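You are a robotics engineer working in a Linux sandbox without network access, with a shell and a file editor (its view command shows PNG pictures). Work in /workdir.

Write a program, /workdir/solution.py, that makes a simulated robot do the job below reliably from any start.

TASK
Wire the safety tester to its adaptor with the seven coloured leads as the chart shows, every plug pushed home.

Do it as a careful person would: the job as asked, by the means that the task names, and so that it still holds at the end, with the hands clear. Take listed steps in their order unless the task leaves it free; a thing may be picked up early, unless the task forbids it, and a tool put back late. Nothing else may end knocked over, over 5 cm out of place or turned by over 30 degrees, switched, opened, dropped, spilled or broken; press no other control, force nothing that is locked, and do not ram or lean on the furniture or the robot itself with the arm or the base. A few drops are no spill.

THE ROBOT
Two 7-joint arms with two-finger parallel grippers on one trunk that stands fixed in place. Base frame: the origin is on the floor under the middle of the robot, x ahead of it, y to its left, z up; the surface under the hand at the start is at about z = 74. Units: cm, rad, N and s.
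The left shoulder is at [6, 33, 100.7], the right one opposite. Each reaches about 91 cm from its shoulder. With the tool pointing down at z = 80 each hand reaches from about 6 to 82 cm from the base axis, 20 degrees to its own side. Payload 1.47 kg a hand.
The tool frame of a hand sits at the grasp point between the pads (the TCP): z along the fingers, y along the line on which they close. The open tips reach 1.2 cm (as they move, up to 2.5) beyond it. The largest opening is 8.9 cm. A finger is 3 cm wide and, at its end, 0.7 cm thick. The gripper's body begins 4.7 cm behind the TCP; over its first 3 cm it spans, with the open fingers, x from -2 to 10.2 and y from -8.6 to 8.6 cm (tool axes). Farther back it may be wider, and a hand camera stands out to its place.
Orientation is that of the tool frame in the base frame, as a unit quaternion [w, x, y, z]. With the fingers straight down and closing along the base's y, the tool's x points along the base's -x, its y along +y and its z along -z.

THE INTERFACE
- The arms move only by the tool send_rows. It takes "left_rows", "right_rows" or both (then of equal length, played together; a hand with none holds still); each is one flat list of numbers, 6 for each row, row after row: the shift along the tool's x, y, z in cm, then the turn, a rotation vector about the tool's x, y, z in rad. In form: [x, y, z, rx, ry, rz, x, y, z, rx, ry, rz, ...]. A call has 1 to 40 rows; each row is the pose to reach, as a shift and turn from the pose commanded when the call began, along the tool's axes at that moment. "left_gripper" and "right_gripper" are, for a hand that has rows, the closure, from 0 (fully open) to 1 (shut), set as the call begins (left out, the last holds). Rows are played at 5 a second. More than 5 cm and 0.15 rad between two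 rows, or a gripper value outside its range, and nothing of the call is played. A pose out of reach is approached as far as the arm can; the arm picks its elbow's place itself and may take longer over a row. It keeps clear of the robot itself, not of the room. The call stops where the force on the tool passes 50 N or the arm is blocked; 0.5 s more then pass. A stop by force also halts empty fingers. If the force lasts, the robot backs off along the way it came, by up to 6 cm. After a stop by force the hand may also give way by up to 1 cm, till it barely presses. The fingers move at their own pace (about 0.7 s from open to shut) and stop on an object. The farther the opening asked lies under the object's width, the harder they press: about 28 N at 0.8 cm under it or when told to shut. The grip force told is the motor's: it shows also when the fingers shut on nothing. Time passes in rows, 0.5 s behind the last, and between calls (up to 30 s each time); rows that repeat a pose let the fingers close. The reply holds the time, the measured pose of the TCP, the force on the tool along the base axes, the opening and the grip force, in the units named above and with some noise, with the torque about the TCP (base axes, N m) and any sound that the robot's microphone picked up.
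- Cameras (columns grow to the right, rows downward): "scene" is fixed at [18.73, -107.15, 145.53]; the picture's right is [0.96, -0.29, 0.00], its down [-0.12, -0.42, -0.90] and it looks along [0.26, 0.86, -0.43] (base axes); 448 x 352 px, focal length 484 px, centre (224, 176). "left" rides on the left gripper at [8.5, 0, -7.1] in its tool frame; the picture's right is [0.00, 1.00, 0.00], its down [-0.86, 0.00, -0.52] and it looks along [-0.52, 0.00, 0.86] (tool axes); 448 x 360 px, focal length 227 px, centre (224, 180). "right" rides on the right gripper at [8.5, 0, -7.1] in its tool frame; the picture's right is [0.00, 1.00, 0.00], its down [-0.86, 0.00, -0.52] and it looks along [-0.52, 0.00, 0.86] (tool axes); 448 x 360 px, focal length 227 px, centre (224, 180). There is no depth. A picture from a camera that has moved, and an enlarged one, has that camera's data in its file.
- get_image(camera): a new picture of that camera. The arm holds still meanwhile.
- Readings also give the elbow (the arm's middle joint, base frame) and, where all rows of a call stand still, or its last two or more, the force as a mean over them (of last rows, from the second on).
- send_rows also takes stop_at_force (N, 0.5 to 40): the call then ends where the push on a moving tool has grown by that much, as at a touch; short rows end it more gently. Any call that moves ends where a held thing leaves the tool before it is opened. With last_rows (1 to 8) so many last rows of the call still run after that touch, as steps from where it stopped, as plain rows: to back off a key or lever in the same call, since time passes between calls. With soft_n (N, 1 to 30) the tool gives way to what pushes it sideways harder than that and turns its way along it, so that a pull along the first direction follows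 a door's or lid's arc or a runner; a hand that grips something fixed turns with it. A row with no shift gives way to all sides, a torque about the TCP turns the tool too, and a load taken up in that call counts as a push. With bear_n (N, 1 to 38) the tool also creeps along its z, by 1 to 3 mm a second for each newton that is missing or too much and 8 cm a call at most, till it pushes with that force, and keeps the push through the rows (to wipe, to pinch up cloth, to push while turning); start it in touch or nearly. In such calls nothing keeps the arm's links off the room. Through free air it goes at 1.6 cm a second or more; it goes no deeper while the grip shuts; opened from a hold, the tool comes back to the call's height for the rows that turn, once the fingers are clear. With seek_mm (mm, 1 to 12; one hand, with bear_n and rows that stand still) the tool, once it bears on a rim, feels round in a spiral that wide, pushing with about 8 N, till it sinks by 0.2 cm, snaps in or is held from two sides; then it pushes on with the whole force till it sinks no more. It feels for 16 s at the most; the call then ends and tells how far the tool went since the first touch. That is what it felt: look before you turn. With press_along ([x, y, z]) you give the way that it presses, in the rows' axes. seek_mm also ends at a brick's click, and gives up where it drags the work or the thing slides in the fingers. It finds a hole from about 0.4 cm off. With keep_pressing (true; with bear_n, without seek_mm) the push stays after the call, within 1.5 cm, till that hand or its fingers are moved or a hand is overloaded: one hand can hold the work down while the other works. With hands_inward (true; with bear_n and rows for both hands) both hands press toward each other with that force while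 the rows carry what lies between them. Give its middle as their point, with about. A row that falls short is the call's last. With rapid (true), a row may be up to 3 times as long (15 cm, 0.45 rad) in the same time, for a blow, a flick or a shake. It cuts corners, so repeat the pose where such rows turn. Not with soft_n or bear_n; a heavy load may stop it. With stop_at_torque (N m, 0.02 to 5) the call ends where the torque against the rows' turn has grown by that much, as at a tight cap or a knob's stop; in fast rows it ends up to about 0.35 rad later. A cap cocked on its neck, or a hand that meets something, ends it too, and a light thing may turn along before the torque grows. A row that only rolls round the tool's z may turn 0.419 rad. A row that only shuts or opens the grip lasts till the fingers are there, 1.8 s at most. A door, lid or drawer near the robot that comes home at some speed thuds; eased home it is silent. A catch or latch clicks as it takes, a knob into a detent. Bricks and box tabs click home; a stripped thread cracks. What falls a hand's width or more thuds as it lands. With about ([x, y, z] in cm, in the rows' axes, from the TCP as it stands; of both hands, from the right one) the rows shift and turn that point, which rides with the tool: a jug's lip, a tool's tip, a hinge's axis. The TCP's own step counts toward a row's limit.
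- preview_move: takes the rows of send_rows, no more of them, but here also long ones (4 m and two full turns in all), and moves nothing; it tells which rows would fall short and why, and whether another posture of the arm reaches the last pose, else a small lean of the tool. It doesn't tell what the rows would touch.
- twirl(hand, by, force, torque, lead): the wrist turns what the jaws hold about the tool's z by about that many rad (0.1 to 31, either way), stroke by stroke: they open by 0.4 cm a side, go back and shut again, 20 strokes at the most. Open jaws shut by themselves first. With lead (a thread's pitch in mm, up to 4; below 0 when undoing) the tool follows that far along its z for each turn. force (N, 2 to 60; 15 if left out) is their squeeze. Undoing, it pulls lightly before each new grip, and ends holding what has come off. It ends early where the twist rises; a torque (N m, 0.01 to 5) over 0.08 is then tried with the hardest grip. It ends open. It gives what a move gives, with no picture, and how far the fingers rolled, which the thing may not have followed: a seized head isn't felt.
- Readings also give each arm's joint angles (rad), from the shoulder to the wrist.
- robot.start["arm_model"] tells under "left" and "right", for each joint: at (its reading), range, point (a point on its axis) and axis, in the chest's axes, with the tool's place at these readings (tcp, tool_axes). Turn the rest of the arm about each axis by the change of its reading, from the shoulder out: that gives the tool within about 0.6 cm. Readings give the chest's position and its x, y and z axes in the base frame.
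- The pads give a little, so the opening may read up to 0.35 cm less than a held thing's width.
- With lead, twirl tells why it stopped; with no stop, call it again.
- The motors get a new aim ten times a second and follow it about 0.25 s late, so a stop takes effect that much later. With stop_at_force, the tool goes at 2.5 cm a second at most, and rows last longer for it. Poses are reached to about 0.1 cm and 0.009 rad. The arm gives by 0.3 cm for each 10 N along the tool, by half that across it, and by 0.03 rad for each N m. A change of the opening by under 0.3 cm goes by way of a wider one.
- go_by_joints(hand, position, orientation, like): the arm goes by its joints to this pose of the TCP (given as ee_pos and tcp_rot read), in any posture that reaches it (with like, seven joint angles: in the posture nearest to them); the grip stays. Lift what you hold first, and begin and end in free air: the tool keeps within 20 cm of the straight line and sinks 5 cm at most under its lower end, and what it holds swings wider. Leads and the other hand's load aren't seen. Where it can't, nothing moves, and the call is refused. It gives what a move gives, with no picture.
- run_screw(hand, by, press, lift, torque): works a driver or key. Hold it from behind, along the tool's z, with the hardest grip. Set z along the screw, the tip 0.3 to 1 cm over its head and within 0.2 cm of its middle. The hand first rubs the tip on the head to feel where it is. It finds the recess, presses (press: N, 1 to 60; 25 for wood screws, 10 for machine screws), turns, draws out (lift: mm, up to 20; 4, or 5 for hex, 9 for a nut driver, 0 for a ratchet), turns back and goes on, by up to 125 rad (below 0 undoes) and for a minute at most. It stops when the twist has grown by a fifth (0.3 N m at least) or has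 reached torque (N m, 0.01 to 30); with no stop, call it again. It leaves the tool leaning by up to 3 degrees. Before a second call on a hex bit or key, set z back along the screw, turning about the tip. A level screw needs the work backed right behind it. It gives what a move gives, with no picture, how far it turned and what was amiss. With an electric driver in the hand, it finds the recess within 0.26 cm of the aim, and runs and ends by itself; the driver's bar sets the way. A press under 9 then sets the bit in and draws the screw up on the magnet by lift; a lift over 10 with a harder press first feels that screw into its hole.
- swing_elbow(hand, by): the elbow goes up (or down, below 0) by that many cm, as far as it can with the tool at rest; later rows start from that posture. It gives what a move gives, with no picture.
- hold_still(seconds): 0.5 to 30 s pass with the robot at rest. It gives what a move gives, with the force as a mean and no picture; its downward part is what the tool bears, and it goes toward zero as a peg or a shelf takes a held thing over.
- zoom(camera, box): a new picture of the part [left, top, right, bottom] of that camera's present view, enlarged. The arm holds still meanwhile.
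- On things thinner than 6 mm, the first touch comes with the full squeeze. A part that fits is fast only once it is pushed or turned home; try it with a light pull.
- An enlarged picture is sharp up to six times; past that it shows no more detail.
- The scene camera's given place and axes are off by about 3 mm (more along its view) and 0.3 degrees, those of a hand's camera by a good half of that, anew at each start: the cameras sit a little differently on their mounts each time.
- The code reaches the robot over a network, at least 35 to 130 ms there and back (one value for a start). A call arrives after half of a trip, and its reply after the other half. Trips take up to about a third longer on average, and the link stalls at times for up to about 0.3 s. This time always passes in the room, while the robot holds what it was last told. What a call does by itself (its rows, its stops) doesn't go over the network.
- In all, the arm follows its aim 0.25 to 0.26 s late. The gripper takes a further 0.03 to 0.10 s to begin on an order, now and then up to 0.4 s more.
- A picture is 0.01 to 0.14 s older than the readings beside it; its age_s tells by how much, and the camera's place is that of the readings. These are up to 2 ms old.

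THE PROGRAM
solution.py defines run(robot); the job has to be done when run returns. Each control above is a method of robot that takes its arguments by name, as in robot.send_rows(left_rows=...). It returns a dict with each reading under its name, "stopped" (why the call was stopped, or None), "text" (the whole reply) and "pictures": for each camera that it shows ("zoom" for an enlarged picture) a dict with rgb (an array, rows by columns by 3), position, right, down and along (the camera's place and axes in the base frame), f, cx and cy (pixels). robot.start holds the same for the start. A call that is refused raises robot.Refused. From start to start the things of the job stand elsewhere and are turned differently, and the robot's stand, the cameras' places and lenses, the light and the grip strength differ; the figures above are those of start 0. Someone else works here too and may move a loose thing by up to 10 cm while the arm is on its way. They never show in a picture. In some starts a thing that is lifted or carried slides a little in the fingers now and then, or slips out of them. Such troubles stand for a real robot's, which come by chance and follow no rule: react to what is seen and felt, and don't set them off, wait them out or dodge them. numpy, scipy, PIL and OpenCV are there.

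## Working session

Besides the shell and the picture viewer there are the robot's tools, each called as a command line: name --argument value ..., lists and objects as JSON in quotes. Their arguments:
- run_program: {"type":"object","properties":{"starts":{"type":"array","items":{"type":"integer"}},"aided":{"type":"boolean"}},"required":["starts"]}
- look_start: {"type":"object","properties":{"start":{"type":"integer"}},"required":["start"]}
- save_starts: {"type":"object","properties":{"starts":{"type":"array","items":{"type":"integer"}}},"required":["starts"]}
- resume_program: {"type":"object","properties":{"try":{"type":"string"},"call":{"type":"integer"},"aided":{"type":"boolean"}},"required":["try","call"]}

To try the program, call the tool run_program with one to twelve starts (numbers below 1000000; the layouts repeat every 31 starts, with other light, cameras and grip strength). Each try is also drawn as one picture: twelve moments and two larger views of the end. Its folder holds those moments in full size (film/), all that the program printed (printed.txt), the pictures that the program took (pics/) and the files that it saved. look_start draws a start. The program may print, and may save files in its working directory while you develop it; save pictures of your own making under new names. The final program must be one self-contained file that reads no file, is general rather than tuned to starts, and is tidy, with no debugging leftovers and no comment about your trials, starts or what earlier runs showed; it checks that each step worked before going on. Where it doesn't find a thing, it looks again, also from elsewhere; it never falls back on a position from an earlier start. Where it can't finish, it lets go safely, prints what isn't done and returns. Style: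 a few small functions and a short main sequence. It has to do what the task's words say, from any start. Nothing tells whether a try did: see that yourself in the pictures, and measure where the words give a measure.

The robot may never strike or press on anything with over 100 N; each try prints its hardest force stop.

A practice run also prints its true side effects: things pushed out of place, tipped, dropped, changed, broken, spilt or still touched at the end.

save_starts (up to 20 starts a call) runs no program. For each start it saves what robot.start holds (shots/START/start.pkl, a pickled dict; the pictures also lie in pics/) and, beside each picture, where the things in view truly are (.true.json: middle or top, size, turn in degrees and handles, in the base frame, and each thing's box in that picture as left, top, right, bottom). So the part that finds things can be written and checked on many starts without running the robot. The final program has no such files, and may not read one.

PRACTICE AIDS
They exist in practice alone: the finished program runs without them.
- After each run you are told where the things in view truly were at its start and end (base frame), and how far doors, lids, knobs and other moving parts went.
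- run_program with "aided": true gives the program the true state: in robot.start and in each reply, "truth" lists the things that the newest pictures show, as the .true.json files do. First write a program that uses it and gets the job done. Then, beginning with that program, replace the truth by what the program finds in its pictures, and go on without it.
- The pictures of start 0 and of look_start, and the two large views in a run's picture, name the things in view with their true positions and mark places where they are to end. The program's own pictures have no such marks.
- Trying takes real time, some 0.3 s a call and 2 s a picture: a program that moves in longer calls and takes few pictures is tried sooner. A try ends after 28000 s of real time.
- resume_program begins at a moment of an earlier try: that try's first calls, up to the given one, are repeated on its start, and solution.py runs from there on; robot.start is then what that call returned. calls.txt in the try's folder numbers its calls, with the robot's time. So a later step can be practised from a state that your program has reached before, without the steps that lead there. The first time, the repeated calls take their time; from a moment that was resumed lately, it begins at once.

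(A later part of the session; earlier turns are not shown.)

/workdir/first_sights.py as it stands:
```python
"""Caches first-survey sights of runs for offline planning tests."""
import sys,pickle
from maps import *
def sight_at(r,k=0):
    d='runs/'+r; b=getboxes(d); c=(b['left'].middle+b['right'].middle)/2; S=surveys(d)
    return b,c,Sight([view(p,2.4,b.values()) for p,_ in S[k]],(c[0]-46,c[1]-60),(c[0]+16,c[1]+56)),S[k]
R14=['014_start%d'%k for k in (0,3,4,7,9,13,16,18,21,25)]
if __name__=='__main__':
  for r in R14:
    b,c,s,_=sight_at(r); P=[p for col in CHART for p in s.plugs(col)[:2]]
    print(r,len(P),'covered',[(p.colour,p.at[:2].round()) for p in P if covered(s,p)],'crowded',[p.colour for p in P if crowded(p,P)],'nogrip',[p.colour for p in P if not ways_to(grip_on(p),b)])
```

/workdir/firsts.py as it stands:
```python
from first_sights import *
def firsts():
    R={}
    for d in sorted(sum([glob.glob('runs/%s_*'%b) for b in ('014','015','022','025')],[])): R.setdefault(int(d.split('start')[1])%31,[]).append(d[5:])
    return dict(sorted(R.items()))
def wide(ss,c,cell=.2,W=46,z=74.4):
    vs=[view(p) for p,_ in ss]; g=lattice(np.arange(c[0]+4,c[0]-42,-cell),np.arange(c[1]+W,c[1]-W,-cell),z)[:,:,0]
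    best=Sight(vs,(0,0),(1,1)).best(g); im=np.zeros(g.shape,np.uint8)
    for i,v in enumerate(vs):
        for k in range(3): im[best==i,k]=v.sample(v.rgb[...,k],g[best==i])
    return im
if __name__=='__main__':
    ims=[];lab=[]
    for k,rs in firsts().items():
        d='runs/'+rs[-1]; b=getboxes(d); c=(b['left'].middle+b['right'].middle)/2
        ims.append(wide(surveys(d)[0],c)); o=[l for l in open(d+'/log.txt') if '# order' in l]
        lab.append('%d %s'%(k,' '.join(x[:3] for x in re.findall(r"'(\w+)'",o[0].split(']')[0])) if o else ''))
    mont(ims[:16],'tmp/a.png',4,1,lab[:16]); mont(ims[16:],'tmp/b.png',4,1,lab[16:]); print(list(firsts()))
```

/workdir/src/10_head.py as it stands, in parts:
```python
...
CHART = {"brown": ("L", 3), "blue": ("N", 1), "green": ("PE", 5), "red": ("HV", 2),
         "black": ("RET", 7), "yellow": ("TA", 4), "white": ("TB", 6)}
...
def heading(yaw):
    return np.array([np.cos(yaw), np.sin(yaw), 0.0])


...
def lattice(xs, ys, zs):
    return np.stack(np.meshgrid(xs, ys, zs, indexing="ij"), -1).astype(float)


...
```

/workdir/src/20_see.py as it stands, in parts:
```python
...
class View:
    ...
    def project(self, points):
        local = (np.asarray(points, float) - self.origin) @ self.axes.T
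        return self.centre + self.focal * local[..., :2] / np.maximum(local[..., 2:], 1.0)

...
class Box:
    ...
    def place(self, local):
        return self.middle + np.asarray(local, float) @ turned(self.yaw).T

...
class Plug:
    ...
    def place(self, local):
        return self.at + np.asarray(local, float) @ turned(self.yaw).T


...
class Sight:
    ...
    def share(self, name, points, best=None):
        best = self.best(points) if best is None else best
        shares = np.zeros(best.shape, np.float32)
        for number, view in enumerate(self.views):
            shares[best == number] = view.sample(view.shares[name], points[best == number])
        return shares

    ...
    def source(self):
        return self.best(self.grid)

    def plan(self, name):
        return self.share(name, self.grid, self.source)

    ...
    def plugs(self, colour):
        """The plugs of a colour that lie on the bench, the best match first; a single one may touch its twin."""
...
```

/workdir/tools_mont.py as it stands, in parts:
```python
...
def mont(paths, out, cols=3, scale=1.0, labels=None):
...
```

View /workdir/tmp/a.png

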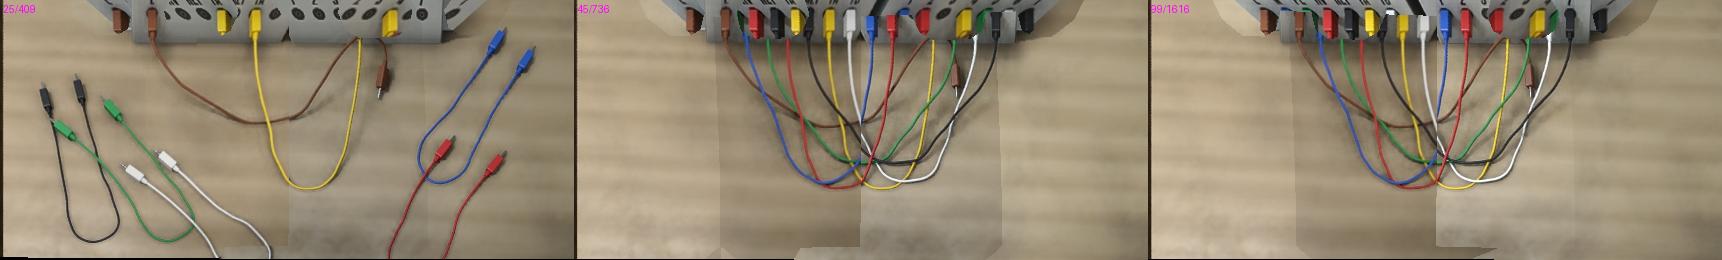

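```bash
cd /workdir && cat > t14.py <<'E'
from firsts import *
from multiprocessing import Pool
def lies_on(sight, top, below):
    cells = (sight.plan(top) > 0.6) & (cv2.blur(sight.plan(below), (7, 7)) > 0.05) & (sight.bench > 0)
    spokes = np.array([far * heading(turn) for far in (0.5, 0.8) for turn in np.arange(16) * np.pi / 16])
    best = np.repeat(sight.source[cells][:, None], len(spokes), 1)
    sides = [sight.share(below, sight.grid[cells][:, None] + sign * spokes, best) for sign in (1, -1)]
    return int((np.minimum(*sides).max(1, initial=0) > 0.5).sum())
def one(r):
    b,c,s,_=sight_at(r); P={col:s.plugs(col) for col in CHART}
    row=sorted(CHART,key=lambda col:-np.mean([p.place((-8,0,0))[1] for p in P[col][:2]]))
    out=[]
    for i,a in enumerate(row):
        for z in row[i+1:i+3]:
            u,v=lies_on(s,a,z),lies_on(s,z,a)
            if u+v>1: out.append('%s/%s %d:%d'%(a[:3],z[:3],u,v))
    odd=['%s%s'%(col[:3],[round(float(p.match),2) for p in P[col]]) for col in CHART if len(P[col])!=2 or P[col][1].match<.6]
    return '%2d %-12s %s %s'%(int(r.split('start')[1])%31,r,'  '.join(out),' '.join(odd))
if __name__=='__main__':
    with Pool(2) as P: print('\n'.join(P.map(one,sum(firsts().values(),[]))))
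E
time OMP_NUM_THREADS=1 python3 t14.py
```

```text
 0 014_start0   bro/yel 1:8  bro/red 11:167  yel/red 3:2  red/blu 3:0 blu[0.82]
 0 025_start62  bro/yel 0:5  bro/red 8:164  yel/red 3:3  red/blu 2:0 blu[0.83]
 1 015_start1   gre/bla 10:4  bro/yel 0:2  bro/red 4:116  yel/red 5:1 whi[0.8, 0.79, 0.44]
 1 025_start63  gre/bla 15:4  bro/yel 0:8  bro/red 5:129  yel/red 4:0 whi[0.77, 0.43]
 2 015_start2   gre/bla 8:5  bla/bro 0:2  bro/yel 4:2  bro/red 14:180  red/blu 8:0 
 2 022_start2   gre/bla 9:6  bla/bro 0:4  bro/yel 3:1  bro/red 11:176  red/blu 6:0 whi[0.8, 0.79, 0.4]
 2 025_start64  gre/bla 8:4  bla/bro 0:2  bro/yel 3:3  bro/red 3:213  red/blu 8:0 
 3 014_start3   gre/whi 0:4  bro/yel 8:17  bro/red 1:147 
 3 025_start65  gre/whi 0:4  bro/yel 7:16  bro/red 5:86 
 4 014_start4   whi/bro 1:6  bro/yel 0:3  bro/red 3:139 
 4 025_start66  whi/bro 1:6  bro/yel 0:2  bro/red 3:121 
 5 015_start5   bro/red 2:121 
 5 025_start67  bro/red 2:156 
 6 015_start6   gre/whi 0:2  bro/red 11:192  red/blu 4:1 
 6 025_start68  bla/gre 0:2  gre/whi 0:4  bro/red 8:223  red/blu 4:1 
 7 014_start7   gre/whi 6:1  bro/red 6:188 
 7 025_start69  gre/whi 8:1  bro/red 10:192 
 8 015_start8   bla/gre 0:8  bro/yel 8:5  bro/red 10:153 
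 8 025_start70  bla/gre 0:5  bro/yel 9:14  bro/red 8:194 
 9 014_start9   bla/gre 1:6  bro/yel 0:6  bro/red 9:180  yel/red 8:0 
 9 025_start71  bla/gre 0:8  gre/whi 1:2  bro/yel 0:8  bro/red 4:200  yel/red 5:0 
10 015_start10  whi/bro 2:2  bro/red 7:162 
10 025_start72  whi/bro 3:2  bro/red 11:206 
11 025_start73  bro/yel 8:4  bro/red 2:147 bla[0.78]
12 015_start12  bro/yel 5:44  bro/red 8:223  yel/red 5:0 
13 014_start13  bro/yel 0:8  bro/red 2:165  yel/red 0:2 
14 015_start14  gre/whi 0:7  bro/yel 0:7  bro/red 10:176  yel/red 1:7 
14 022_start14  gre/whi 0:6  bro/yel 0:7  bro/red 13:179  yel/red 1:7 
16 014_start16  gre/whi 8:1  bro/red 6:215  red/blu 0:2 
16 015_start16  gre/whi 8:0  bro/red 7:224  red/blu 0:3 
17 015_start17  bla/gre 4:3  bro/yel 10:13  bro/red 8:160  yel/red 4:3 
18 014_start18  whi/bro 0:2  bro/red 3:78  bro/yel 0:5 
18 015_start18  whi/bro 0:3  bro/red 3:84  bro/yel 0:2 
18 022_start18  whi/bro 0:2  bro/red 4:76  bro/yel 0:2 
19 015_start19  bla/gre 2:5  bro/yel 1:18  bro/red 10:215 
19 022_start50  bla/gre 4:12  bro/yel 1:14  bro/red 6:199 
20 022_start20  bla/gre 4:17  whi/bro 6:0  bro/yel 4:1  bro/red 5:233  red/blu 7:3 whi[0.77, 0.75, 0.53]
21 014_start21  gre/whi 2:3  bro/yel 3:18  bro/red 9:217  red/blu 0:6 
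22 022_start22  whi/bro 0:3  bro/yel 12:10  bro/red 17:167 
23 022_start23  gre/whi 2:13  bro/yel 3:8  bro/red 3:124 whi[0.81, 0.43]
24 022_start24  gre/bla 7:6  whi/bro 0:2  bro/red 2:103  red/blu 9:0 
25 014_start25  gre/bla 6:0  bla/bro 3:2  bro/yel 0:19  bro/red 5:120  yel/red 6:1 
26 022_start26  bro/yel 1:19  bro/red 6:181  red/blu 1:4 blu[0.86, 0.58]
27 022_start27  whi/bro 7:0  bro/yel 1:7  bro/red 2:141  yel/red 5:5 
29 022_start29  bla/gre 0:12  bro/yel 0:2  bro/red 3:107 
30 022_start30  gre/whi 3:4  bro/yel 1:11  bro/red 0:118  yel/red 3:7 
real	0m54.973s
user	1m33.516s
sys	0m0.829s
```

```bash
cd /workdir && cat > t15.py <<'E'
from firsts import *
ims=[];lab=[]
for r,at in [('025_start63',(50,22)),('022_start2',(50,14)),('025_start65',(46,4)),('022_start24',(48,27)),('022_start20',(47,-35)),('022_start26',(42,-20)),('022_start30',(42,-25)),('022_start14',(41,-14))]:
    b,c,s,ss=sight_at(r); at=np.array([*at,74.4]); v=s.views[s.best(at[None])[0]]
    g=lattice(np.arange(at[0]+8,at[0]-8,-.04),np.arange(at[1]+8,at[1]-8,-.04),74.4)[:,:,0]
    u=v.project(g).astype(np.float32); ims.append(cv2.remap(v.rgb,u[...,0],u[...,1],cv2.INTER_CUBIC).clip(0,255).astype(np.uint8)); lab.append(r)
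mont(ims,'tmp/a.png',4,1,lab)
E
python3 t15.py
```

```text
(no output)
```

View /workdir/tmp/a.png

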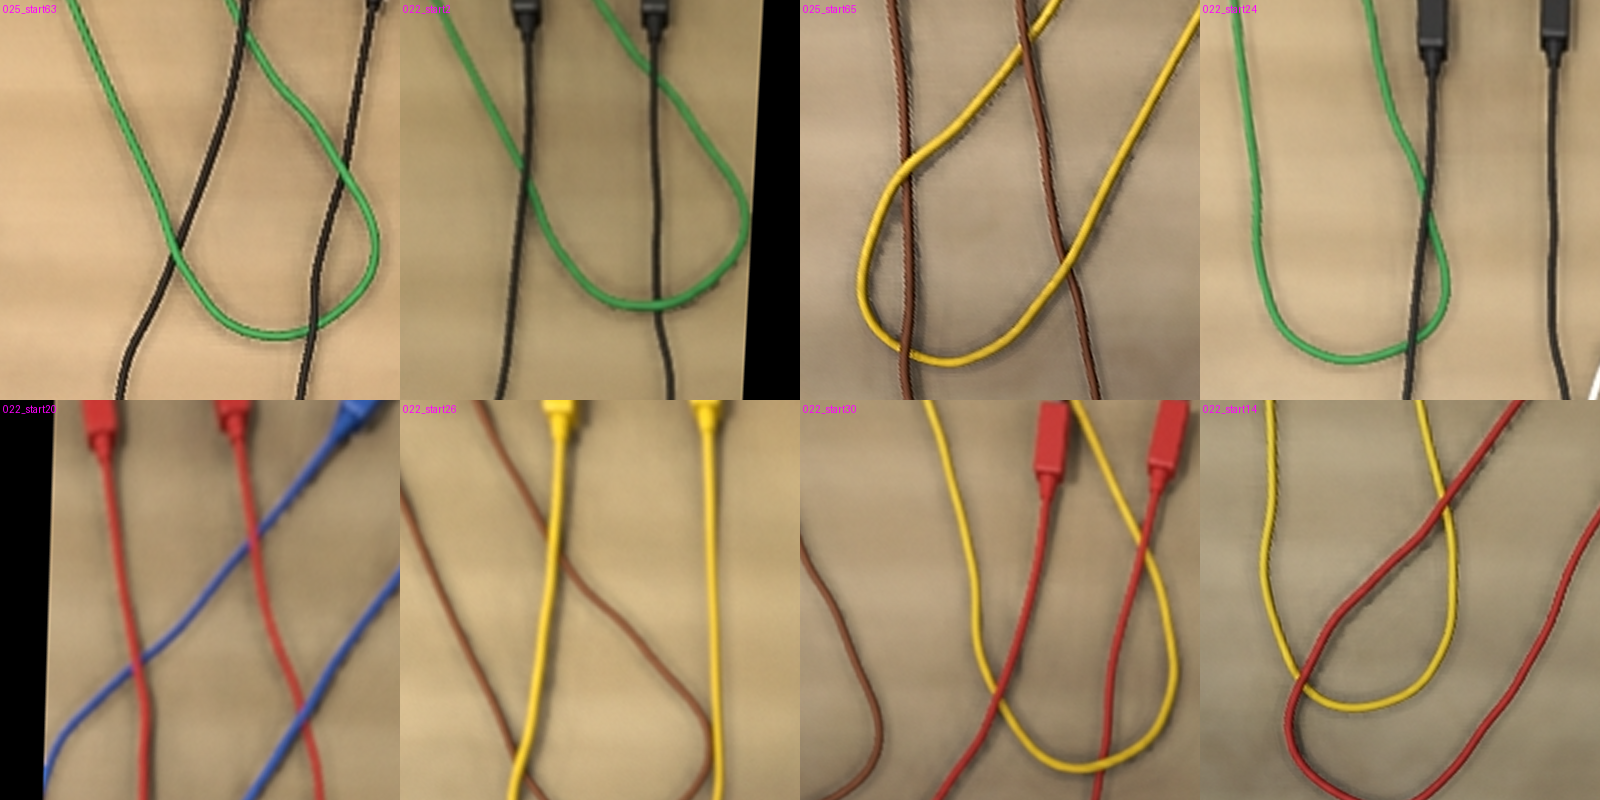

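```bash
cd /workdir && show(){ awk -v a=$2 -v b=$3 '/^[0-9]+ /{n=$1+0} n>=a&&n<=b' runs/$1/log.txt | grep -v "# loose" | sed -E 's/ r[0-9]+\([0-9.]+\)//; s/[a-z_>]*>([a-z_]+>[a-z_]+)>ask/\1/; s/ j \[[^]]*\]//g; s/the force on the tool changed.*//' | cut -c1-${4:-190}; }; grep -n "limit\|heard: pop" runs/025_start63/log.txt | cut -c1-40; show 025_start63 1052 1062; show 025_start63 1098 1106; python3 brief.py 025_start63 | sed -E 's/( touch@[0-9]+\(press\))? P\b//g' | sed -n '58,72p' | cut -c1-260
```

```text
1410:1062 t1719.8 r2729(3.1) complete>st
1052 t1700.0 carry>approach send n14 {'stop_at_force': 5} r [50.95, -13.88, 87.04] y0.24 F[1.4, 0.4, -1.3] g1.21 ["stopped in row 4 (right hand): 
   # lost on the way gap 1.21 [1.4, 0.4, -1.3]
1053 t1705.1 carry>approach send n15 {'stop_at_force': 5} r [50.8, -15.44, 86.54] y0.13 F[2.3, 2.0, -2.8] g1.21 ["stopped in row 6 (right hand): 
1054 t1709.4 carry>approach send n9 {'stop_at_force': 5} l [35.73, 16.5, 109.87] y0.00 F[0.4, 1.1, 0.0] g2.40 | r [50.42, -15.16, 86.35] y0.16 F[3.4, 1.3, -2.5] g1.21 ["stopped in row 5 (rig
   # lay_down [ 51.2  -25.91  76.9   -0.55   0.  ] gap 1.21 False
1055 t1710.7 lay_down>let_go send n1  r [50.42, -15.12, 86.34] y0.15 F[1.9, 1.8, -1.4] g2.36 
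1056 t1712.0 lay_down>let_go send n4 {'stop_at_force': 5} r [50.61, -15.15, 87.26] y0.15 F[4.3, 2.1, -2.8] g2.33 ["stopped in row 1 (right hand): 
   # hooked 0
1057 t1713.4 lay_down>let_go send n1 {'stop_at_force': 17} r [51.08, -14.93, 87.88] y0.15 F[8.8, 4.2, -7.1] g5.93 ["stopped in row 1 (right hand): 
1058 t1714.4 lay_down>let_go send n4 {'stop_at_force': 5} r [51.09, -14.9, 87.86] y0.15 F[7.5, 4.6, -6.2] g5.93 ["stopped in row 2 (right hand): 
   # hooked 0.8
1059 t1715.9 lay_down>let_go send n1 {'stop_at_force': 17} r [51.05, -14.77, 88.36] y0.21 F[11.1, 5.5, -9.1] g5.81 ["stopped in row 1 (right hand): 
1060 t1717.0 lay_down>let_go send n4 {'stop_at_force': 5} r [51.06, -14.82, 88.14] y0.19 F[8.6, 4.1, -7.4] g5.85 ["stopped in row 2 (right hand): 
   # hooked -0.8
1061 t1718.6 lay_down>let_go send n7 {'stop_at_force': 17} r [51.46, -15.28, 88.33] y-0.24 F[12.4, 2.0, -8.6] g5.85 ["stopped in row 6 (right hand): 
1062 t1719.8 step>survey send n7  l [35.43, 16.02, 110.21] y-0.01 F[-3.1, -2.4, 2.2] g2.40 | r [50.6, -16.43, 92.98] y-0.21 F[-0.6, 1.2, 5.1] g2.41 ['heard: pop', 'stopped in row 3 (right ha
1098 t1783.6 press_all>let_go send n1  l [62.28, 4.16, 80.76] y0.01 F[-0.2, 1.9, 0.9] g1.98 
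1099 t1788.2 press_all>let_go send n3 {'stop_at_force': 5} l [62.11, 4.04, 90.98] y0.01 F[-0.9, -0.5, 0.3] g1.97 
1100 t1789.3 press_all>approach send n2  l [61.92, 7.0, 90.92] y0.01 F[0.4, 0.1, -0.3] g1.97 
1101 t1790.5 press_all>close_on send n3  l [62.11, 6.9, 83.28] y0.01 F[0.2, -0.3, 0.3] g1.97 
1102 t1792.1 press_all>close_on send n1 {'stop_at_force': 5} l [62.01, 6.93, 80.81] y0.01 F[-0.4, -0.2, -0.3] g1.97 
1103 t1793.2 press_all>close_on send n1  l [62.17, 6.75, 81.56] y0.01 F[-2.8, -0.4, 9.4] g0.00 
   # close_on gap 0.00 [-2.8, -0.4, 9.4]
   # press red left gap 0.00 [ 0.15 -0.18  0.76  0.  ]
1104 t1794.7 press_all>let_go send n1  l [62.18, 6.75, 81.55] y0.00 F[0.8, -0.3, 1.0] g1.99 
1105 t1799.3 press_all>let_go send n3 {'stop_at_force': 5} l [61.85, 7.05, 90.99] y0.00 F[0.4, 0.3, -0.5] g1.99 
1106 t1800.2 press_all>approach send n2  l [61.86, 9.75, 90.94] y0.00 F[-0.3, 0.5, 0.0] g1.99 
57/1066 bla>R (49,-11 -3.1) r T touch@1072(close_on) g1.59 touch@1088(close_on) g0.00 PRESS(red left 0.00) g0.00 PRESS(green right 0.00)
58/1184 FAR red>L (58,7 0.8) nohand draw[8] g0.24 touch@1201(draw_out) tow(55,4)
59/1208 FAR red>L (55,4 1.1) l draw[8] touch@1223(close_on) g0.28 touch@1226(draw_out) tow(49,-1)
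60/1233 FAR red>L (55,4 1.1) l draw[8] touch@1247(close_on) g0.26 touch@1249(draw_out) tow(49,-1)
61/1256 FAR red>L (54,3 1.2) l draw[8] g0.31 touch@1273(draw_out) tow(49,-1)
62/1280 FAR red>L (55,4 1.4) l draw[8] touch@1295(close_on) g0.32 touch@1298(draw_out) tow(47,1)
63/1305 FAR red>L (55,5 0.9) l draw[8] g0.27 touch@1323(draw_out) tow(48,0)
64/1330 FAR red>L (55,5 1.1) l draw[8] g0.23 touch@1348(draw_out) tow(43,-7) MEND
65/1356 FAR red>L (55,3 0.6) l draw[8] g0.48 touch@1373(draw_out) tow(43,-6)
66/1380 FAR red>L (55,4 1.1) l draw[8] touch@1395(close_on) g0.44 touch@1398(draw_out) tow(43,-7)
67/1405 gre>R (58,-19 0.2) r T HOME
68/1422 FAR red>L (55,4 1.1) l draw[8] touch@1437(close_on) g0.30 touch@1440(draw_out) tow(43,-8)
69/1447 FAR red>L (55,4 1.2) l draw[8] touch@1462(close_on) g0.28 touch@1465(draw_out) tow(49,-2)
70/1472 FAR red>L (55,2 0.6) l draw[8] g0.49 touch@1489(draw_out) tow(49,-1)
71/1496 FAR red>L (55,2 0.4) l draw[8] g0.50 touch@1513(draw_out) tow(49,-1)
```

```bash
cd /workdir && wc -l src/*.py && cat src/10_head.py && cat src/30_move.py
```

```text
  101 src/10_head.py
  361 src/20_see.py
  218 src/30_move.py
  235 src/40_plan.py
  272 src/50_job.py
 1187 total
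"""Wires the safety tester to its adaptor with the seven leads.

The leads lie in a row and are wired from the inside of that row outward. Plugs that an earlier
lead's cable would bury are first swung aside. Each plug is found with the hand cameras, carried
over and pushed in until it snaps home. One that no single hand can take all the way is passed on
over the bench, a hemmed-in one is drawn into the open. At the end every plug is pressed once more.
Lengths are in cm and angles in rad; a hand's pose is (x, y, z, yaw, lean).
"""
from collections import Counter
from contextlib import suppress
from functools import cached_property

import cv2
import numpy as np
from scipy.ndimage import map_coordinates, maximum_filter
from scipy.optimize import least_squares
from scipy.sparse.csgraph import breadth_first_order, minimum_spanning_tree
from scipy.spatial import KDTree
from scipy.spatial.transform import Rotation

# The chart: each lead's socket on the tester (L N PE HV RET TA TB) and on the adaptor (1 to 7).
TESTER = ("L", "N", "PE", "HV", "RET", "TA", "TB")
CHART = {"brown": ("L", 3), "blue": ("N", 1), "green": ("PE", 5), "red": ("HV", 2),
         "black": ("RET", 7), "yellow": ("TA", 4), "white": ("TB", 6)}
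HANDS = ("left", "right")
SIDE = {"left": 1, "right": -1}
OTHER = {"left": "right", "right": "left"}

# The boxes.
BENCH_Z = 74.0
SOCKET_PITCH, SOCKET_RISE, ROW_OFFSET = 2.8, 4.5, 12.0
SOCKET_Z = BENCH_Z + SOCKET_RISE
BOX_NAME = {"left": "tester", "right": "adaptor"}
BOX_HEIGHT = {"left": 12.2, "right": 9.0}
BOX_HALF_WIDTH, BOX_DEPTH = 11.3, 17.0

# A plug, measured from the middle of its body.
BODY_HALF, PIN = 1.38, 1.5
PLUG_Z, CABLE_Z = BENCH_Z + 0.6, BENCH_Z + 0.25

# The lead colours and bare metal, as log ratios of red, green and blue to the bench's wood.
TINTS = {"brown": (-0.13, -0.47, -0.57), "blue": (-1.02, -0.32, 0.54), "green": (-0.87, 0.13, -0.20),
         "red": (0.22, -0.79, -0.61), "black": (-0.95, -0.82, -0.58), "yellow": (0.30, 0.27, -0.68),
         "white": (0.30, 0.42, 0.66), "grey": (-0.22, -0.12, 0.06)}
MAY_LOOK_GREY, MAY_GLEAM = ("black", "white"), ("brown", "blue", "green", "black")

# The gripper.
FULL_OPENING, FINGER_REACH = 8.9, 2.5
WORK_GAP, RELEASE_GAP, WIDE_GAP = 2.4, 2.0, 6.0
CABLE_WIDTH, BODY_WIDTH, BODY_DIAGONAL = (0.1, 0.55), (1.0, 1.35), (1.6, 1.8)
HOLDS = (-1.3, -2.0, 0.0, 1.9)   # where along a plug it may be gripped; only the first gets it into a socket
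PICK_Z = BENCH_Z + FINGER_REACH + 0.4
PINCH_Z = BENCH_Z + FINGER_REACH + 0.12
HOVER_Z, CLEAR_Z = BENCH_Z + 12.5, BENCH_Z + 17

# Forces in N: one that ends a guarded move before a plug can pop out, and two that seat a plug.
GENTLE, FIRM, HARD = 5, 17, 22

# A cable's length, how far apart its plugs may be before one drags the other, and how far behind
# a plug it stays put when the plug is swung.
CABLE, SLACK, LEG = 43.0, 39.0, 17.0

# The arms, with the tool pointing down.
SHOULDER, NEAREST = (6.0, 33.0), 24.0
EASY_TURN, MOST_TURN, MOST_SKEW = 0.15, 4.5, 0.3
EASY_POSTURE = [0.35, -0.6, 0.25, 2.2, 0.1, 1.5, -2.6]


def heading(yaw):
    return np.array([np.cos(yaw), np.sin(yaw), 0.0])


def turned(yaw, pitch=0.0):
    """Axes that point along yaw, raised at the front by pitch."""
    c, s, p, q = np.cos(yaw), np.sin(yaw), np.cos(pitch), np.sin(pitch)
    return np.array([[c * p, -s, -c * q], [s * p, c, -s * q], [q, 0.0, p]])


def wrap(angle):
    return (angle + np.pi) % (2 * np.pi) - np.pi


def lattice(xs, ys, zs):
    return np.stack(np.meshgrid(xs, ys, zs, indexing="ij"), -1).astype(float)


def corners(xs, ys, zs):
    return lattice(xs, ys, zs).reshape(-1, 3)


def span(low, high, step):
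    return np.linspace(low, high, round((high - low) / step) + 1)


def within(value, *ranges):
    return any(low < value < high for low, high in ranges)


def apart(a, b):
    return np.linalg.norm((np.asarray(a) - b)[..., :2], axis=-1)



# ---------------------------------------------------------------- moving

def bearing(hand, at):
    """The way from a hand's shoulder to a point, and how far that is on the level."""
    dx, dy = at[0] - SHOULDER[0], at[1] - SIDE[hand] * SHOULDER[1]
    return np.arctan2(dy, dx), np.hypot(dx, dy)


def reach(z):
    """How far from its shoulder a hand gets at a height without quite stretching the arm."""
    return 7.6 + np.sqrt(max(63 ** 2 - (z - 76) ** 2, 0))


def wrist_turn(hand, pose):
    """How far a pose turns the wrist from near its stop; it has a whole turn's way from there."""
    return wrap(SIDE[hand] * (pose[3] - bearing(hand, pose)[0]) - 2) + 2


def reaches(hand, pose):
    return NEAREST < bearing(hand, pose)[1] < reach(pose[2]) and 0 < wrist_turn(hand, pose) < MOST_TURN


def pose_at(at, yaw=0.0, lean=0.0):
    return np.array([*at, yaw, lean], float)


def shifted(pose, ahead=0.0, left=0.0, up=0.0):
    return pose_at(pose[:3] + turned(pose[3]) @ (ahead, left, up), *pose[3:])


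def at_height(pose, z):
    return shifted(pose, up=z - pose[2])


def eased(hand, pose):
    """A pose, turned outward as far as it takes to keep the wrist off its stop."""
    return pose + (0, 0, 0, SIDE[hand] * max(EASY_TURN - wrist_turn(hand, pose), 0), 0)


def glide(hand, start, end, count):
    """So many poses on a straight way, with the wrist turning evenly and the hand kept within reach."""
    poses = np.linspace(start, end, count)
    for pose, turn in zip(poses, np.linspace(wrist_turn(hand, start), wrist_turn(hand, end), count)):
        way, far = bearing(hand, pose)
        pose[:4] = *pose[:3] - max(far - reach(pose[2]), 0) * heading(way), way + SIDE[hand] * turn
    return poses


def tool_axes(pose):
    return turned(pose[3], pose[4]) * (-1, 1, -1)


class Arms:
    """Moves the hands through poses and keeps the last readings."""

    def __init__(self, robot):
        self.robot, self.reading = robot, robot.start
        self.aim, self.goal = {}, {}
        self.wary = False       # while set, every move ends at a light pull
        self.strained = False   # set when a plug was heard to pop out or a move was stopped by force
        self.snapped = False    # set when a plug was heard to snap home
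        self.resume()

    def ask(self, control, **arguments):
        reply = getattr(self.robot, control)(**arguments)
        self.strained |= "pop" in reply["text"] or "limit" in (reply.get("stopped") or "")
        self.snapped |= "snap" in reply["text"]
        return reply

    def frame(self, hand):
        w, x, y, z = self.reading[f"{hand}_tcp_rot"]
        return np.array(self.reading[f"{hand}_ee_pos"]), Rotation.from_quat([x, y, z, w]).as_matrix()

    def pose(self, hand):
        at, axes = self.frame(hand)
        pose = pose_at(at, np.arctan2(-axes[0, 1], axes[1, 1]), np.arcsin(-axes[2, 0]))
        pose[3] = bearing(hand, at)[0] + SIDE[hand] * wrist_turn(hand, pose)
        return pose

    def gap(self, hand):
        return self.reading[f"{hand}_finger_gap"]

    def holds(self, hand):
        return CABLE_WIDTH[0] < self.gap(hand) < BODY_DIAGONAL[1]

    def resume(self, hands=HANDS):
        """Goes on from where the hands are, as the robot does after a stop."""
        for hand in hands:
            self.aim[hand], self.goal[hand] = self.frame(hand), self.pose(hand)

    def mend_posture(self, poses):
        """Takes an arm that is wound up or has its elbow out to a pose in free air, in an easy posture."""
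        for hand, pose in poses.items():
            joints = self.reading[f"{hand}_joint angles"]
            if (abs(joints[0] - EASY_POSTURE[0]) > 0.55 or joints[6] > 0) and self.goal[hand][2] > HOVER_Z:
                x, y, z, w = Rotation.from_matrix(tool_axes(pose)).as_quat().tolist()
                with suppress(self.robot.Refused):
                    self.reading = self.ask("go_by_joints", hand=hand, position=pose[:3].tolist(),
                                            orientation=[w, x, y, z], like=EASY_POSTURE)
                self.resume([hand])

    def steps(self, hand, waypoints, step):
        poses = [self.goal[hand]]
        for pose in waypoints:
            for count in range(2, 200):
                part = glide(hand, poses[-1], pose, count)[1:]
                strides = np.diff([poses[-1], *part], axis=0) / (step, step, step, 0.13, 0.13)
                if max(np.linalg.norm(kind, axis=1).max() for kind in np.split(strides, [3], 1)) <= 1:
                    break
            poses += list(part)
        return poses[1:]

    def send(self, poses, gap, options):
        """One call with a row for each pose; False if it was cut short."""
        call = options or ({"stop_at_force": GENTLE} if self.wary else {})
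        for hand, path in poses.items():
            at, axes = self.aim[hand]
            call = {**call, f"{hand}_rows": [float(value) for pose in path for value in (
                *axes.T @ (pose[:3] - at), *Rotation.from_matrix(axes.T @ tool_axes(pose)).as_rotvec())]}
            if gap is not None:
                call[f"{hand}_gripper"] = 1 - gap / FULL_OPENING
        self.reading = self.ask("send_rows", **call)
        for hand, path in poses.items():
            self.aim[hand], self.goal[hand] = (path[-1][:3], tool_axes(path[-1])), path[-1]
        short = [hand for hand in poses if self.reading["stopped"] or "bear_n" in options
                 or np.linalg.norm((self.pose(hand) - self.goal[hand]) * (1, 1, 1, 10, 10)) > 1.5]
        self.resume(short)
        return not short

    def move_both(self, waypoints, gap=None, step=4.5, **options):
        paths = {hand: self.steps(hand, poses, step) for hand, poses in waypoints.items()}
        count = max(map(len, paths.values()))
        paths = {hand: path + path[-1:] * (count - len(path)) for hand, path in paths.items()}
        return all(self.send({hand: path[i:i + 23] for hand, path in paths.items()}, gap, options)
                   for i in range(0, count, 23))

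    def move(self, hand, *waypoints, **options):
        return self.move_both({hand: waypoints}, **options)

    def approach(self, hand, *waypoints, **options):
        """Moves one hand while the other makes room for it."""
        other = OTHER[hand]
        aside, paths = self.raised(other), {hand: waypoints}
        room = max(SIDE[other] * pose[1] for pose in waypoints) + 30
        if SIDE[other] * aside[1] < room:
            paths[other] = [eased(other, pose_at((aside[0], SIDE[other] * room, aside[2]), 0, aside[4]))]
        return self.move_both(paths, **options)

    def raised(self, hand):
        return at_height(self.goal[hand], max(self.goal[hand][2], CLEAR_Z))

    def trim(self, hand, pose):
        """Takes out what the arm's friction left of the way to a pose."""
        miss = np.array(pose[:3]) - self.pose(hand)[:3]
        if np.abs(miss).max() > 0.12:
            self.move(hand, self.goal[hand] + (*miss, 0, 0))

    def close_on(self, hand, pose):
        """Comes down on a pose and, unless something is in the way, shuts the fingers; gives their gap."""
        self.move(hand, shifted(pose, up=5), shifted(pose, up=2.5))
        self.trim(hand, shifted(pose, up=2.5))
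        down = self.move(hand, at_height(self.goal[hand], pose[2]), stop_at_force=GENTLE)
        if down or self.pose(hand)[2] < pose[2] + 0.35:
            self.trim(hand, pose)
            self.move(hand, self.goal[hand], gap=0)
        NOTE('close_on gap %.2f' % self.gap(hand), self.reading[f"{hand}_force"])
        return self.gap(hand)

    def insert(self, hand, seat):
        """Feels a held plug into the socket ahead; true if it snapped home.

        A plug that jams half way in is held loosely for a moment, so that the socket sets it straight.
        """
        self.snapped = False
        self.move(hand, *[self.goal[hand]] * 3, bear_n=FIRM, press_along=[-1, 0, 0], seek_mm=7)
        ahead, left, up = (self.pose(hand) - seat)[:3] @ turned(seat[3])
        NOTE('seek', '-', '-', (self.pose(hand) - seat), self.snapped)
        if not self.snapped and self.holds(hand):
            if -1 < ahead < 0.1 and np.hypot(left, up) < 0.55:
                self.move(hand, self.goal[hand], gap=self.gap(hand) - 0.05)
                self.resume([hand])
                self.move(hand, shifted(seat, ahead))
                self.move(hand, self.goal[hand], gap=0)
            self.press(hand, seat, HARD)
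        return self.snapped

    def press(self, hand, seat, force):
        """Pushes a held plug straight on until it goes no farther."""
        self.move(hand, shifted(self.goal[hand], seat[0] + 1.1 - self.goal[hand][0]), step=0.15, stop_at_force=force)
        self.goal[hand] = self.pose(hand)

    def let_go(self, hand, gap=WORK_GAP):
        """Opens the fingers and rises; if a cable has caught on them, goes back down and opens wide."""
        here = self.goal[hand]
        top, self.wary = at_height(here, CLEAR_Z + 10 * self.wary), False
        self.move(hand, here, gap=gap)
        for twist in (0, 0.8, -0.8):
            self.move(hand, shifted(here, up=2), top, stop_at_force=GENTLE)
            if not self.reading["stopped"]:
                return
            NOTE('hooked', twist)
            self.move(hand, eased(hand, shifted(here, up=3) + (0, 0, 0, twist, 0)), gap=WIDE_GAP, stop_at_force=FIRM)

    def park(self):
        """Sets down whatever a hand still holds and lifts both hands clear."""
        for hand in filter(self.holds, HANDS):
            self.move(hand, at_height(self.goal[hand], PICK_Z), stop_at_force=GENTLE)
            self.let_go(hand)
        self.move_both({hand: [self.raised(hand), REST[hand]] for hand in HANDS})

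    def look(self, hand, box, boxes=()):
        picture = self.ask("zoom", camera=hand, box=box)["pictures"]["zoom"]
        return View(picture, self.pose(hand), self.gap(hand), boxes)


REST = {hand: pose_at((42, SIDE[hand] * 20, BENCH_Z + 32)) for hand in HANDS}
```

```bash
cd /workdir && cat src/40_plan.py
```

```text
# ---------------------------------------------------------------- planning

GRIPPER_SHAPE = np.vstack([corners((-1.6, 1.6), (-2.7, 2.7), (-2.5, 0)),
                           corners((-1, 1), (-6.5, -4.5, 4.5, 6.5), 4.2),
                           corners((-3, 0, 2.3), span(-5.2, 5.2, 2.6), (4.5, 8)),
                           corners((-10.3, -7, 3.5, 5.7), (-2, 0, 2), 7.6),
                           corners((-10.3, -7), (-1.5, 1.5), 4.7)])
SOCKET_ROOM = 8.0

# How near to a wired lead a loose plug may not stay, how far from it that plug is laid, and how
# much farther the outer one of a pair.
TOO_NEAR, ROOMY, OUTER = 3.5, 5.0, 4.5


def fits(hand, pose, boxes):
    """Whether a hand gets to a pose on the bench without touching a box or the plugs in it."""
    shape = pose[:3] + GRIPPER_SHAPE @ turned(pose[3]).T
    return reaches(hand, pose) and all(
        box.distance(shape).min() > 0.5 and all(apart(pose[:3], box.socket(lead)) > SOCKET_ROOM for lead in box.filled)
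        for box in boxes.values())


def grip_on(plug, flip=0.0, hold=HOLDS[0]):
    """The pose that holds a plug by its body, with the fingertips over lying cables."""
    return pose_at(plug.place((hold, 0, PICK_Z - PLUG_Z)), plug.yaw + flip)


def ways_to(pose, boxes, skew=MOST_SKEW):
    """The ways to put a hand on a pose, as (hand, pose, flip): if need be a little askew or turned about."""
    ways = []
    for flip in (0, np.pi):
        for hand in sorted(HANDS, key=lambda hand: bearing(hand, pose)[1]):
            near = eased(hand, pose + (0, 0, 0, flip, 0))
            if abs(near[3] - pose[3] - flip) < skew and fits(hand, near, boxes):
                ways.append((hand, near, flip))
    return ways


def takers(seat):
    """The hands that reach a seated plug, the nearer first."""
    hands = sorted(HANDS, key=lambda hand: bearing(hand, seat)[1])
    return hands[:1] + [hand for hand in hands[1:] if bearing(hand, seat)[1] < reach(seat[2]) - 1.5]


def neighbours(sight, plug):
    return [other for colour in CHART for other in sight.plugs(colour) if apart(other.at, plug.at) > 0.9]


def hindrance(sight, plug, hold):
    """How much hinders a grip on that part of a plug: cables across it and other plugs under a fingertip."""
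    top = np.vstack([corners(span(-1.1, 1.1, 0.1), (-0.25, 0, 0.25), 0.55), corners(span(-2.8, -1.8, 0.05), 0, 0.1)])
    across = sight.foreign(plug.colour, plug.place(top[np.abs(top[:, 0] - hold) < 1.9])) > 0.6
    others = [other.place(corners((-1.3, 0, 1.3, 2.4), 0, 0)) for other in neighbours(sight, plug)]
    local = np.abs((np.reshape(others, (-1, 3)) - plug.place((hold, 0, 0))) @ turned(plug.yaw))
    return across.sum() // 4 + ((local[:, 0] < 1.9) & (local[:, 1] < 2.45)).sum()


def clutter(sight, colour, pose):
    """The share of the bench between and under the fingers that cables take, but for the one along their middle."""
    window = corners(span(-1.8, 1.8, 0.15), span(-2, 2, 0.15), CABLE_Z - pose[2])
    points = pose[:3] + window @ turned(pose[3]).T
    return (sight.share("leads", points) - sight.share(colour, points) * (np.abs(window[:, 1]) < 0.7) > 0.5).mean()


def follow(sight, plug):
    """Points a cm apart on a plug's cable, each with the way back and for how many cm it was only guessed."""
    at, yaw, turns, guessed = plug.place((-2.3, 0, CABLE_Z - PLUG_Z)), plug.yaw, span(-0.6, 0.6, 0.06), 0
    while True:
        rays = at - np.array([np.outer(span(0.4, 2.4, 0.2), heading(yaw + turn)) for turn in turns])
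        evidence = sight.share(plug.colour, rays).mean(1) - 0.2 * turns ** 2
        guessed += evidence.max() < 0.1
        yaw += turns[evidence.argmax()]
        at = at - heading(yaw)
        yield at, yaw, guessed


def pinch_near(sight, colour, hand, pose, boxes):
    """The pose near a given one that has a cable, and no other, along the fingers; None if there is none."""
    def score(offset):
        near = shifted(pose, *offset[:2]) + (0, 0, 0, offset[2], 0)
        line = near[:3] + corners(span(-1.2, 1.2, 0.2), 0, CABLE_Z - PINCH_Z) @ turned(near[3]).T
        return sight.share(colour, line).mean() - 3 * clutter(sight, colour, near) - 0.05 * np.linalg.norm(offset), near

    scored = map(score, corners((-1.5, 0, 1.5), span(-2.7, 2.7, 0.18), span(-0.6, 0.6, 0.3)))
    return next((near for value, near in sorted(scored, key=lambda pair: -pair[0])
                 if value > 0.15 and fits(hand, near, boxes)), None)


def drape(boxes, colour):
    """Points that fill the part of the bench which a lead's cable encloses once both its plugs are in."""
    first, last = (boxes[side].socket(colour) for side in SIDE)
    sag = 0.59 * np.sqrt(CABLE ** 2 - apart(first, last) ** 2)
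    t = span(0, 1, 0.025)[:, None]
    row = first + (last - first) * t * t * (3 - 2 * t)
    return np.vstack(np.linspace(row, row - (3.5 + 3 * sag * t * (1 - t)) * heading(0), 16))[:, :2]


def clearance(boxes, colours, points):
    """How far points lie from what these leads enclose, and from the room a hand needs at their sockets."""
    clear = np.full(points.shape[:-1], np.inf)
    for colour in colours:
        clear = np.min([clear, KDTree(drape(boxes, colour)).query(points[..., :2])[0],
                        *(apart(points, box.socket(colour)) - 5 for box in boxes.values())], 0)
    return clear


def leeway(plug, socket, side, points):
    """How far points lie beside the way that a plug's cable takes to its socket, toward the other box."""
    way = socket - plug.place((-LEG, 0, 0))
    slope = way[1] / max(way[0], 15)
    offset = socket[1] - points[..., 1]
    return np.minimum(SIDE[side] * (offset + slope * (points[..., 0] - socket[0])) / np.hypot(1, slope),
                      SIDE[side] * offset + 3.5)


def inside_out(row):
    """Every order that begins anywhere in a row and goes on with the next one to either side."""
    if len(row) == 1:
        return [row]
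    return [order + row[:1] for order in inside_out(row[1:])] + [order + row[-1:] for order in inside_out(row[:-1])]


def wiring_order(boxes, plugs):
    """The order of the leads that takes the least swinging aside, and to which side each gives way."""
    middle = np.mean([box.middle[1] for box in boxes.values()])
    lane = {colour: np.mean([plug.place((-LEG / 2, 0, 0))[1] - middle for plug in plugs if plug.colour == colour]
                            or np.inf) for colour in CHART}
    buries = {colour: [plug for plug in plugs if clearance(boxes, [colour], plug.at) < TOO_NEAR] for colour in CHART}

    def sides(order):
        return {colour: 1 if lane[colour] > lane[order[0]] else -1 for colour in order}

    def effort(order):
        swung = {plug.colour for place, colour in enumerate(order) for plug in buries[colour]
                 if plug.colour in order[place + 1:]}
        loads = [sum(max(40 - away * lane[colour], 10) for colour in swung if sides(order)[colour] == away)
                 for away in (1, -1)]
        return np.linalg.norm(loads) + 0.1 * sum(abs(lane[colour]) for colour in order[:2])

    order = min(inside_out(sorted(CHART, key=lane.get)), key=effort)
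    return order, sides(order)


class Errand:
    """A loose plug with the box that it belongs in, its lead's other plug and the leads that go in before.

    With a side to give way to (1 or -1), the plug is to be swung out of their way rather than put in.
    """

    def __init__(self, sight, boxes, plug, side, partner, earlier, away=0):
        self.sight, self.boxes, self.plug, self.side = sight, boxes, plug, side
        self.colour, self.partner, self.earlier, self.away = plug.colour, partner, earlier, away
        self.socket, self.anchor = boxes[side].socket(plug.colour), plug.place((-LEG, 0, 0))
        self.takers = HANDS if away else takers(grip_on(boxes[side].plug(self.colour)))
        self.ready = not away and apart(partner.at, self.socket) < SLACK and leeway(plug, self.socket, side, partner.at) > 1.5

    def revised(self, plug):
        return Errand(self.sight, self.boxes, plug, self.side, self.partner, self.earlier, self.away)

    def direct(self, hand, flip):
        return self.ready and hand in self.takers and not flip

    def grip(self):
        """The best way to take the plug, as (hand, flip); None if there is none."""
        ways = [(hand, flip) for hand, _, flip in ways_to(grip_on(self.plug), self.boxes)]
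        return min(ways, default=None, key=lambda way: self.takers.index(way[0]) if self.direct(*way) else 2)

    def course(self, points):
        """The way from the cable's anchor to points."""
        return np.arctan2(points[..., 1] - self.anchor[1], points[..., 0] - self.anchor[0])

    def open_places(self, toll, neatness):
        """Bare spots that no earlier lead will bury, the best first; neat ones leave the cable stretched."""
        sight, outward = self.sight, SIDE[self.side]
        taken = cv2.blur(sight.plan("leads") - 0.7 * sight.plan(self.colour), (31, 21))[::4, ::4]
        grid, margin = sight.grid[::4, ::4], sight.margin[::4, ::4]
        depth, y, leg = self.socket[0] - grid[..., 0], grid[..., 1], apart(grid, self.anchor)
        wants = [(3, ROOMY + OUTER * (outward == self.away) - clearance(self.boxes, self.earlier, grid)),
                 (0.3, 9 - margin), (3, 5 - margin), (0.5, 12 - depth), (2, outward * (self.partner.at[1] - y) + 3),
                 (0.5, apart(grid, self.partner.at) - SLACK + 2), (0.6 * neatness, LEG - 1 - leg),
                 (0.2 * neatness, leg - LEG - 1), *((2, 5.5 - apart(grid, other.at)) for other in neighbours(sight, self.plug))]
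        if self.away:
            wants += [(1, self.away * (self.plug.at[1] - y)),
                      (15 * neatness, outward * wrap(self.course(self.partner.at) - self.course(grid)) + 0.2)]
        else:
            other = OTHER[self.side]
            wants += [(2, 5.5 - leeway(self.partner, self.boxes[other].socket(self.colour), other, grid))]
        cost = 20 * taken + toll * apart(grid, self.plug.at) + sum(weight * np.maximum(lack, 0) for weight, lack in wants)
        return grid.reshape(-1, 3)[np.argsort(cost, axis=None)[:1500]]

    def resting_pose(self, hand, flip, hold):
        """Where a hand lays the plug down so that it can be taken to its socket from there."""
        for at in self.open_places(0.12, 1):
            for most in (1.3, 1.0, 0.7, 0.4, 0):
                laid = Plug(self.colour, at, np.clip(self.course(at), -most, most))
                pose = grip_on(laid, flip, hold)
                if (fits(hand, pose, self.boxes) and wrist_turn(hand, pose) > EASY_TURN
                        and any(reaches(taker, shifted(grip_on(laid), 3)) for taker in self.takers)):
                    return pose
        return None

    def pinches(self, wish, most):
        """Free stretches of the cable about that far behind the plug, as (hand, pose, flip, length)."""
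        options = []
        for length, (at, yaw, guessed) in zip(range(3, most), follow(self.sight, self.plug)):
            pose = pose_at((*at[:2], PINCH_Z), yaw)
            cost = (60 * clutter(self.sight, self.colour, pose) + 0.2 * abs(length - wish) + 4 * guessed
                    + 3 * max(3 - self.sight.margin_at(at), 0))
            options += [(cost + 0.3 * way[2], *way, length) for way in ways_to(pose, self.boxes)]
        return [option[1:] for option in sorted(options, key=lambda option: option[0])]

    def tow_places(self, short):
        """Where to trail the plug: just a little back along its cable, or out to a bare spot."""
        if short:
            turns = sorted(span(-1.2, 1.2, 0.2), key=abs)
            places = [self.plug.at - far * heading(self.plug.yaw + turn) for far in (4, 6, 8) for turn in turns]
            others = neighbours(self.sight, self.plug)
            return [at for at in places if all(apart(at, other.at) > 3.5 for other in others)]
        return [at for at in self.open_places(0.15, 0) if apart(at, self.plug.at) > (6 if self.plug.match else 12)]

    def tow(self, places, hand, pinch, flip, length):
        """The way of a hand that trails the plug, on that length of its cable, to the first place that will do."""
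        start = eased(hand, shifted(pinch, -2 * np.cos(flip), up=2))
        for at in places:
            way = self.plug.at - at
            laid = Plug(self.colour, at, np.arctan2(way[1], way[0]))
            end = pose_at(laid.place((-length, 0, start[2] - PLUG_Z)), laid.yaw + flip)
            if self.sight.margin_at(end) < 3 or not ways_to(grip_on(laid), self.boxes, skew=0.05):
                continue
            path = glide(hand, start, end, 6)
            if abs(path[-1, 3] - path[0, 3]) < 2.5 and all(fits(hand, pose, self.boxes) for pose in (*path, end)):
                return [start, shifted(end, up=-0.7)]
        return None
```

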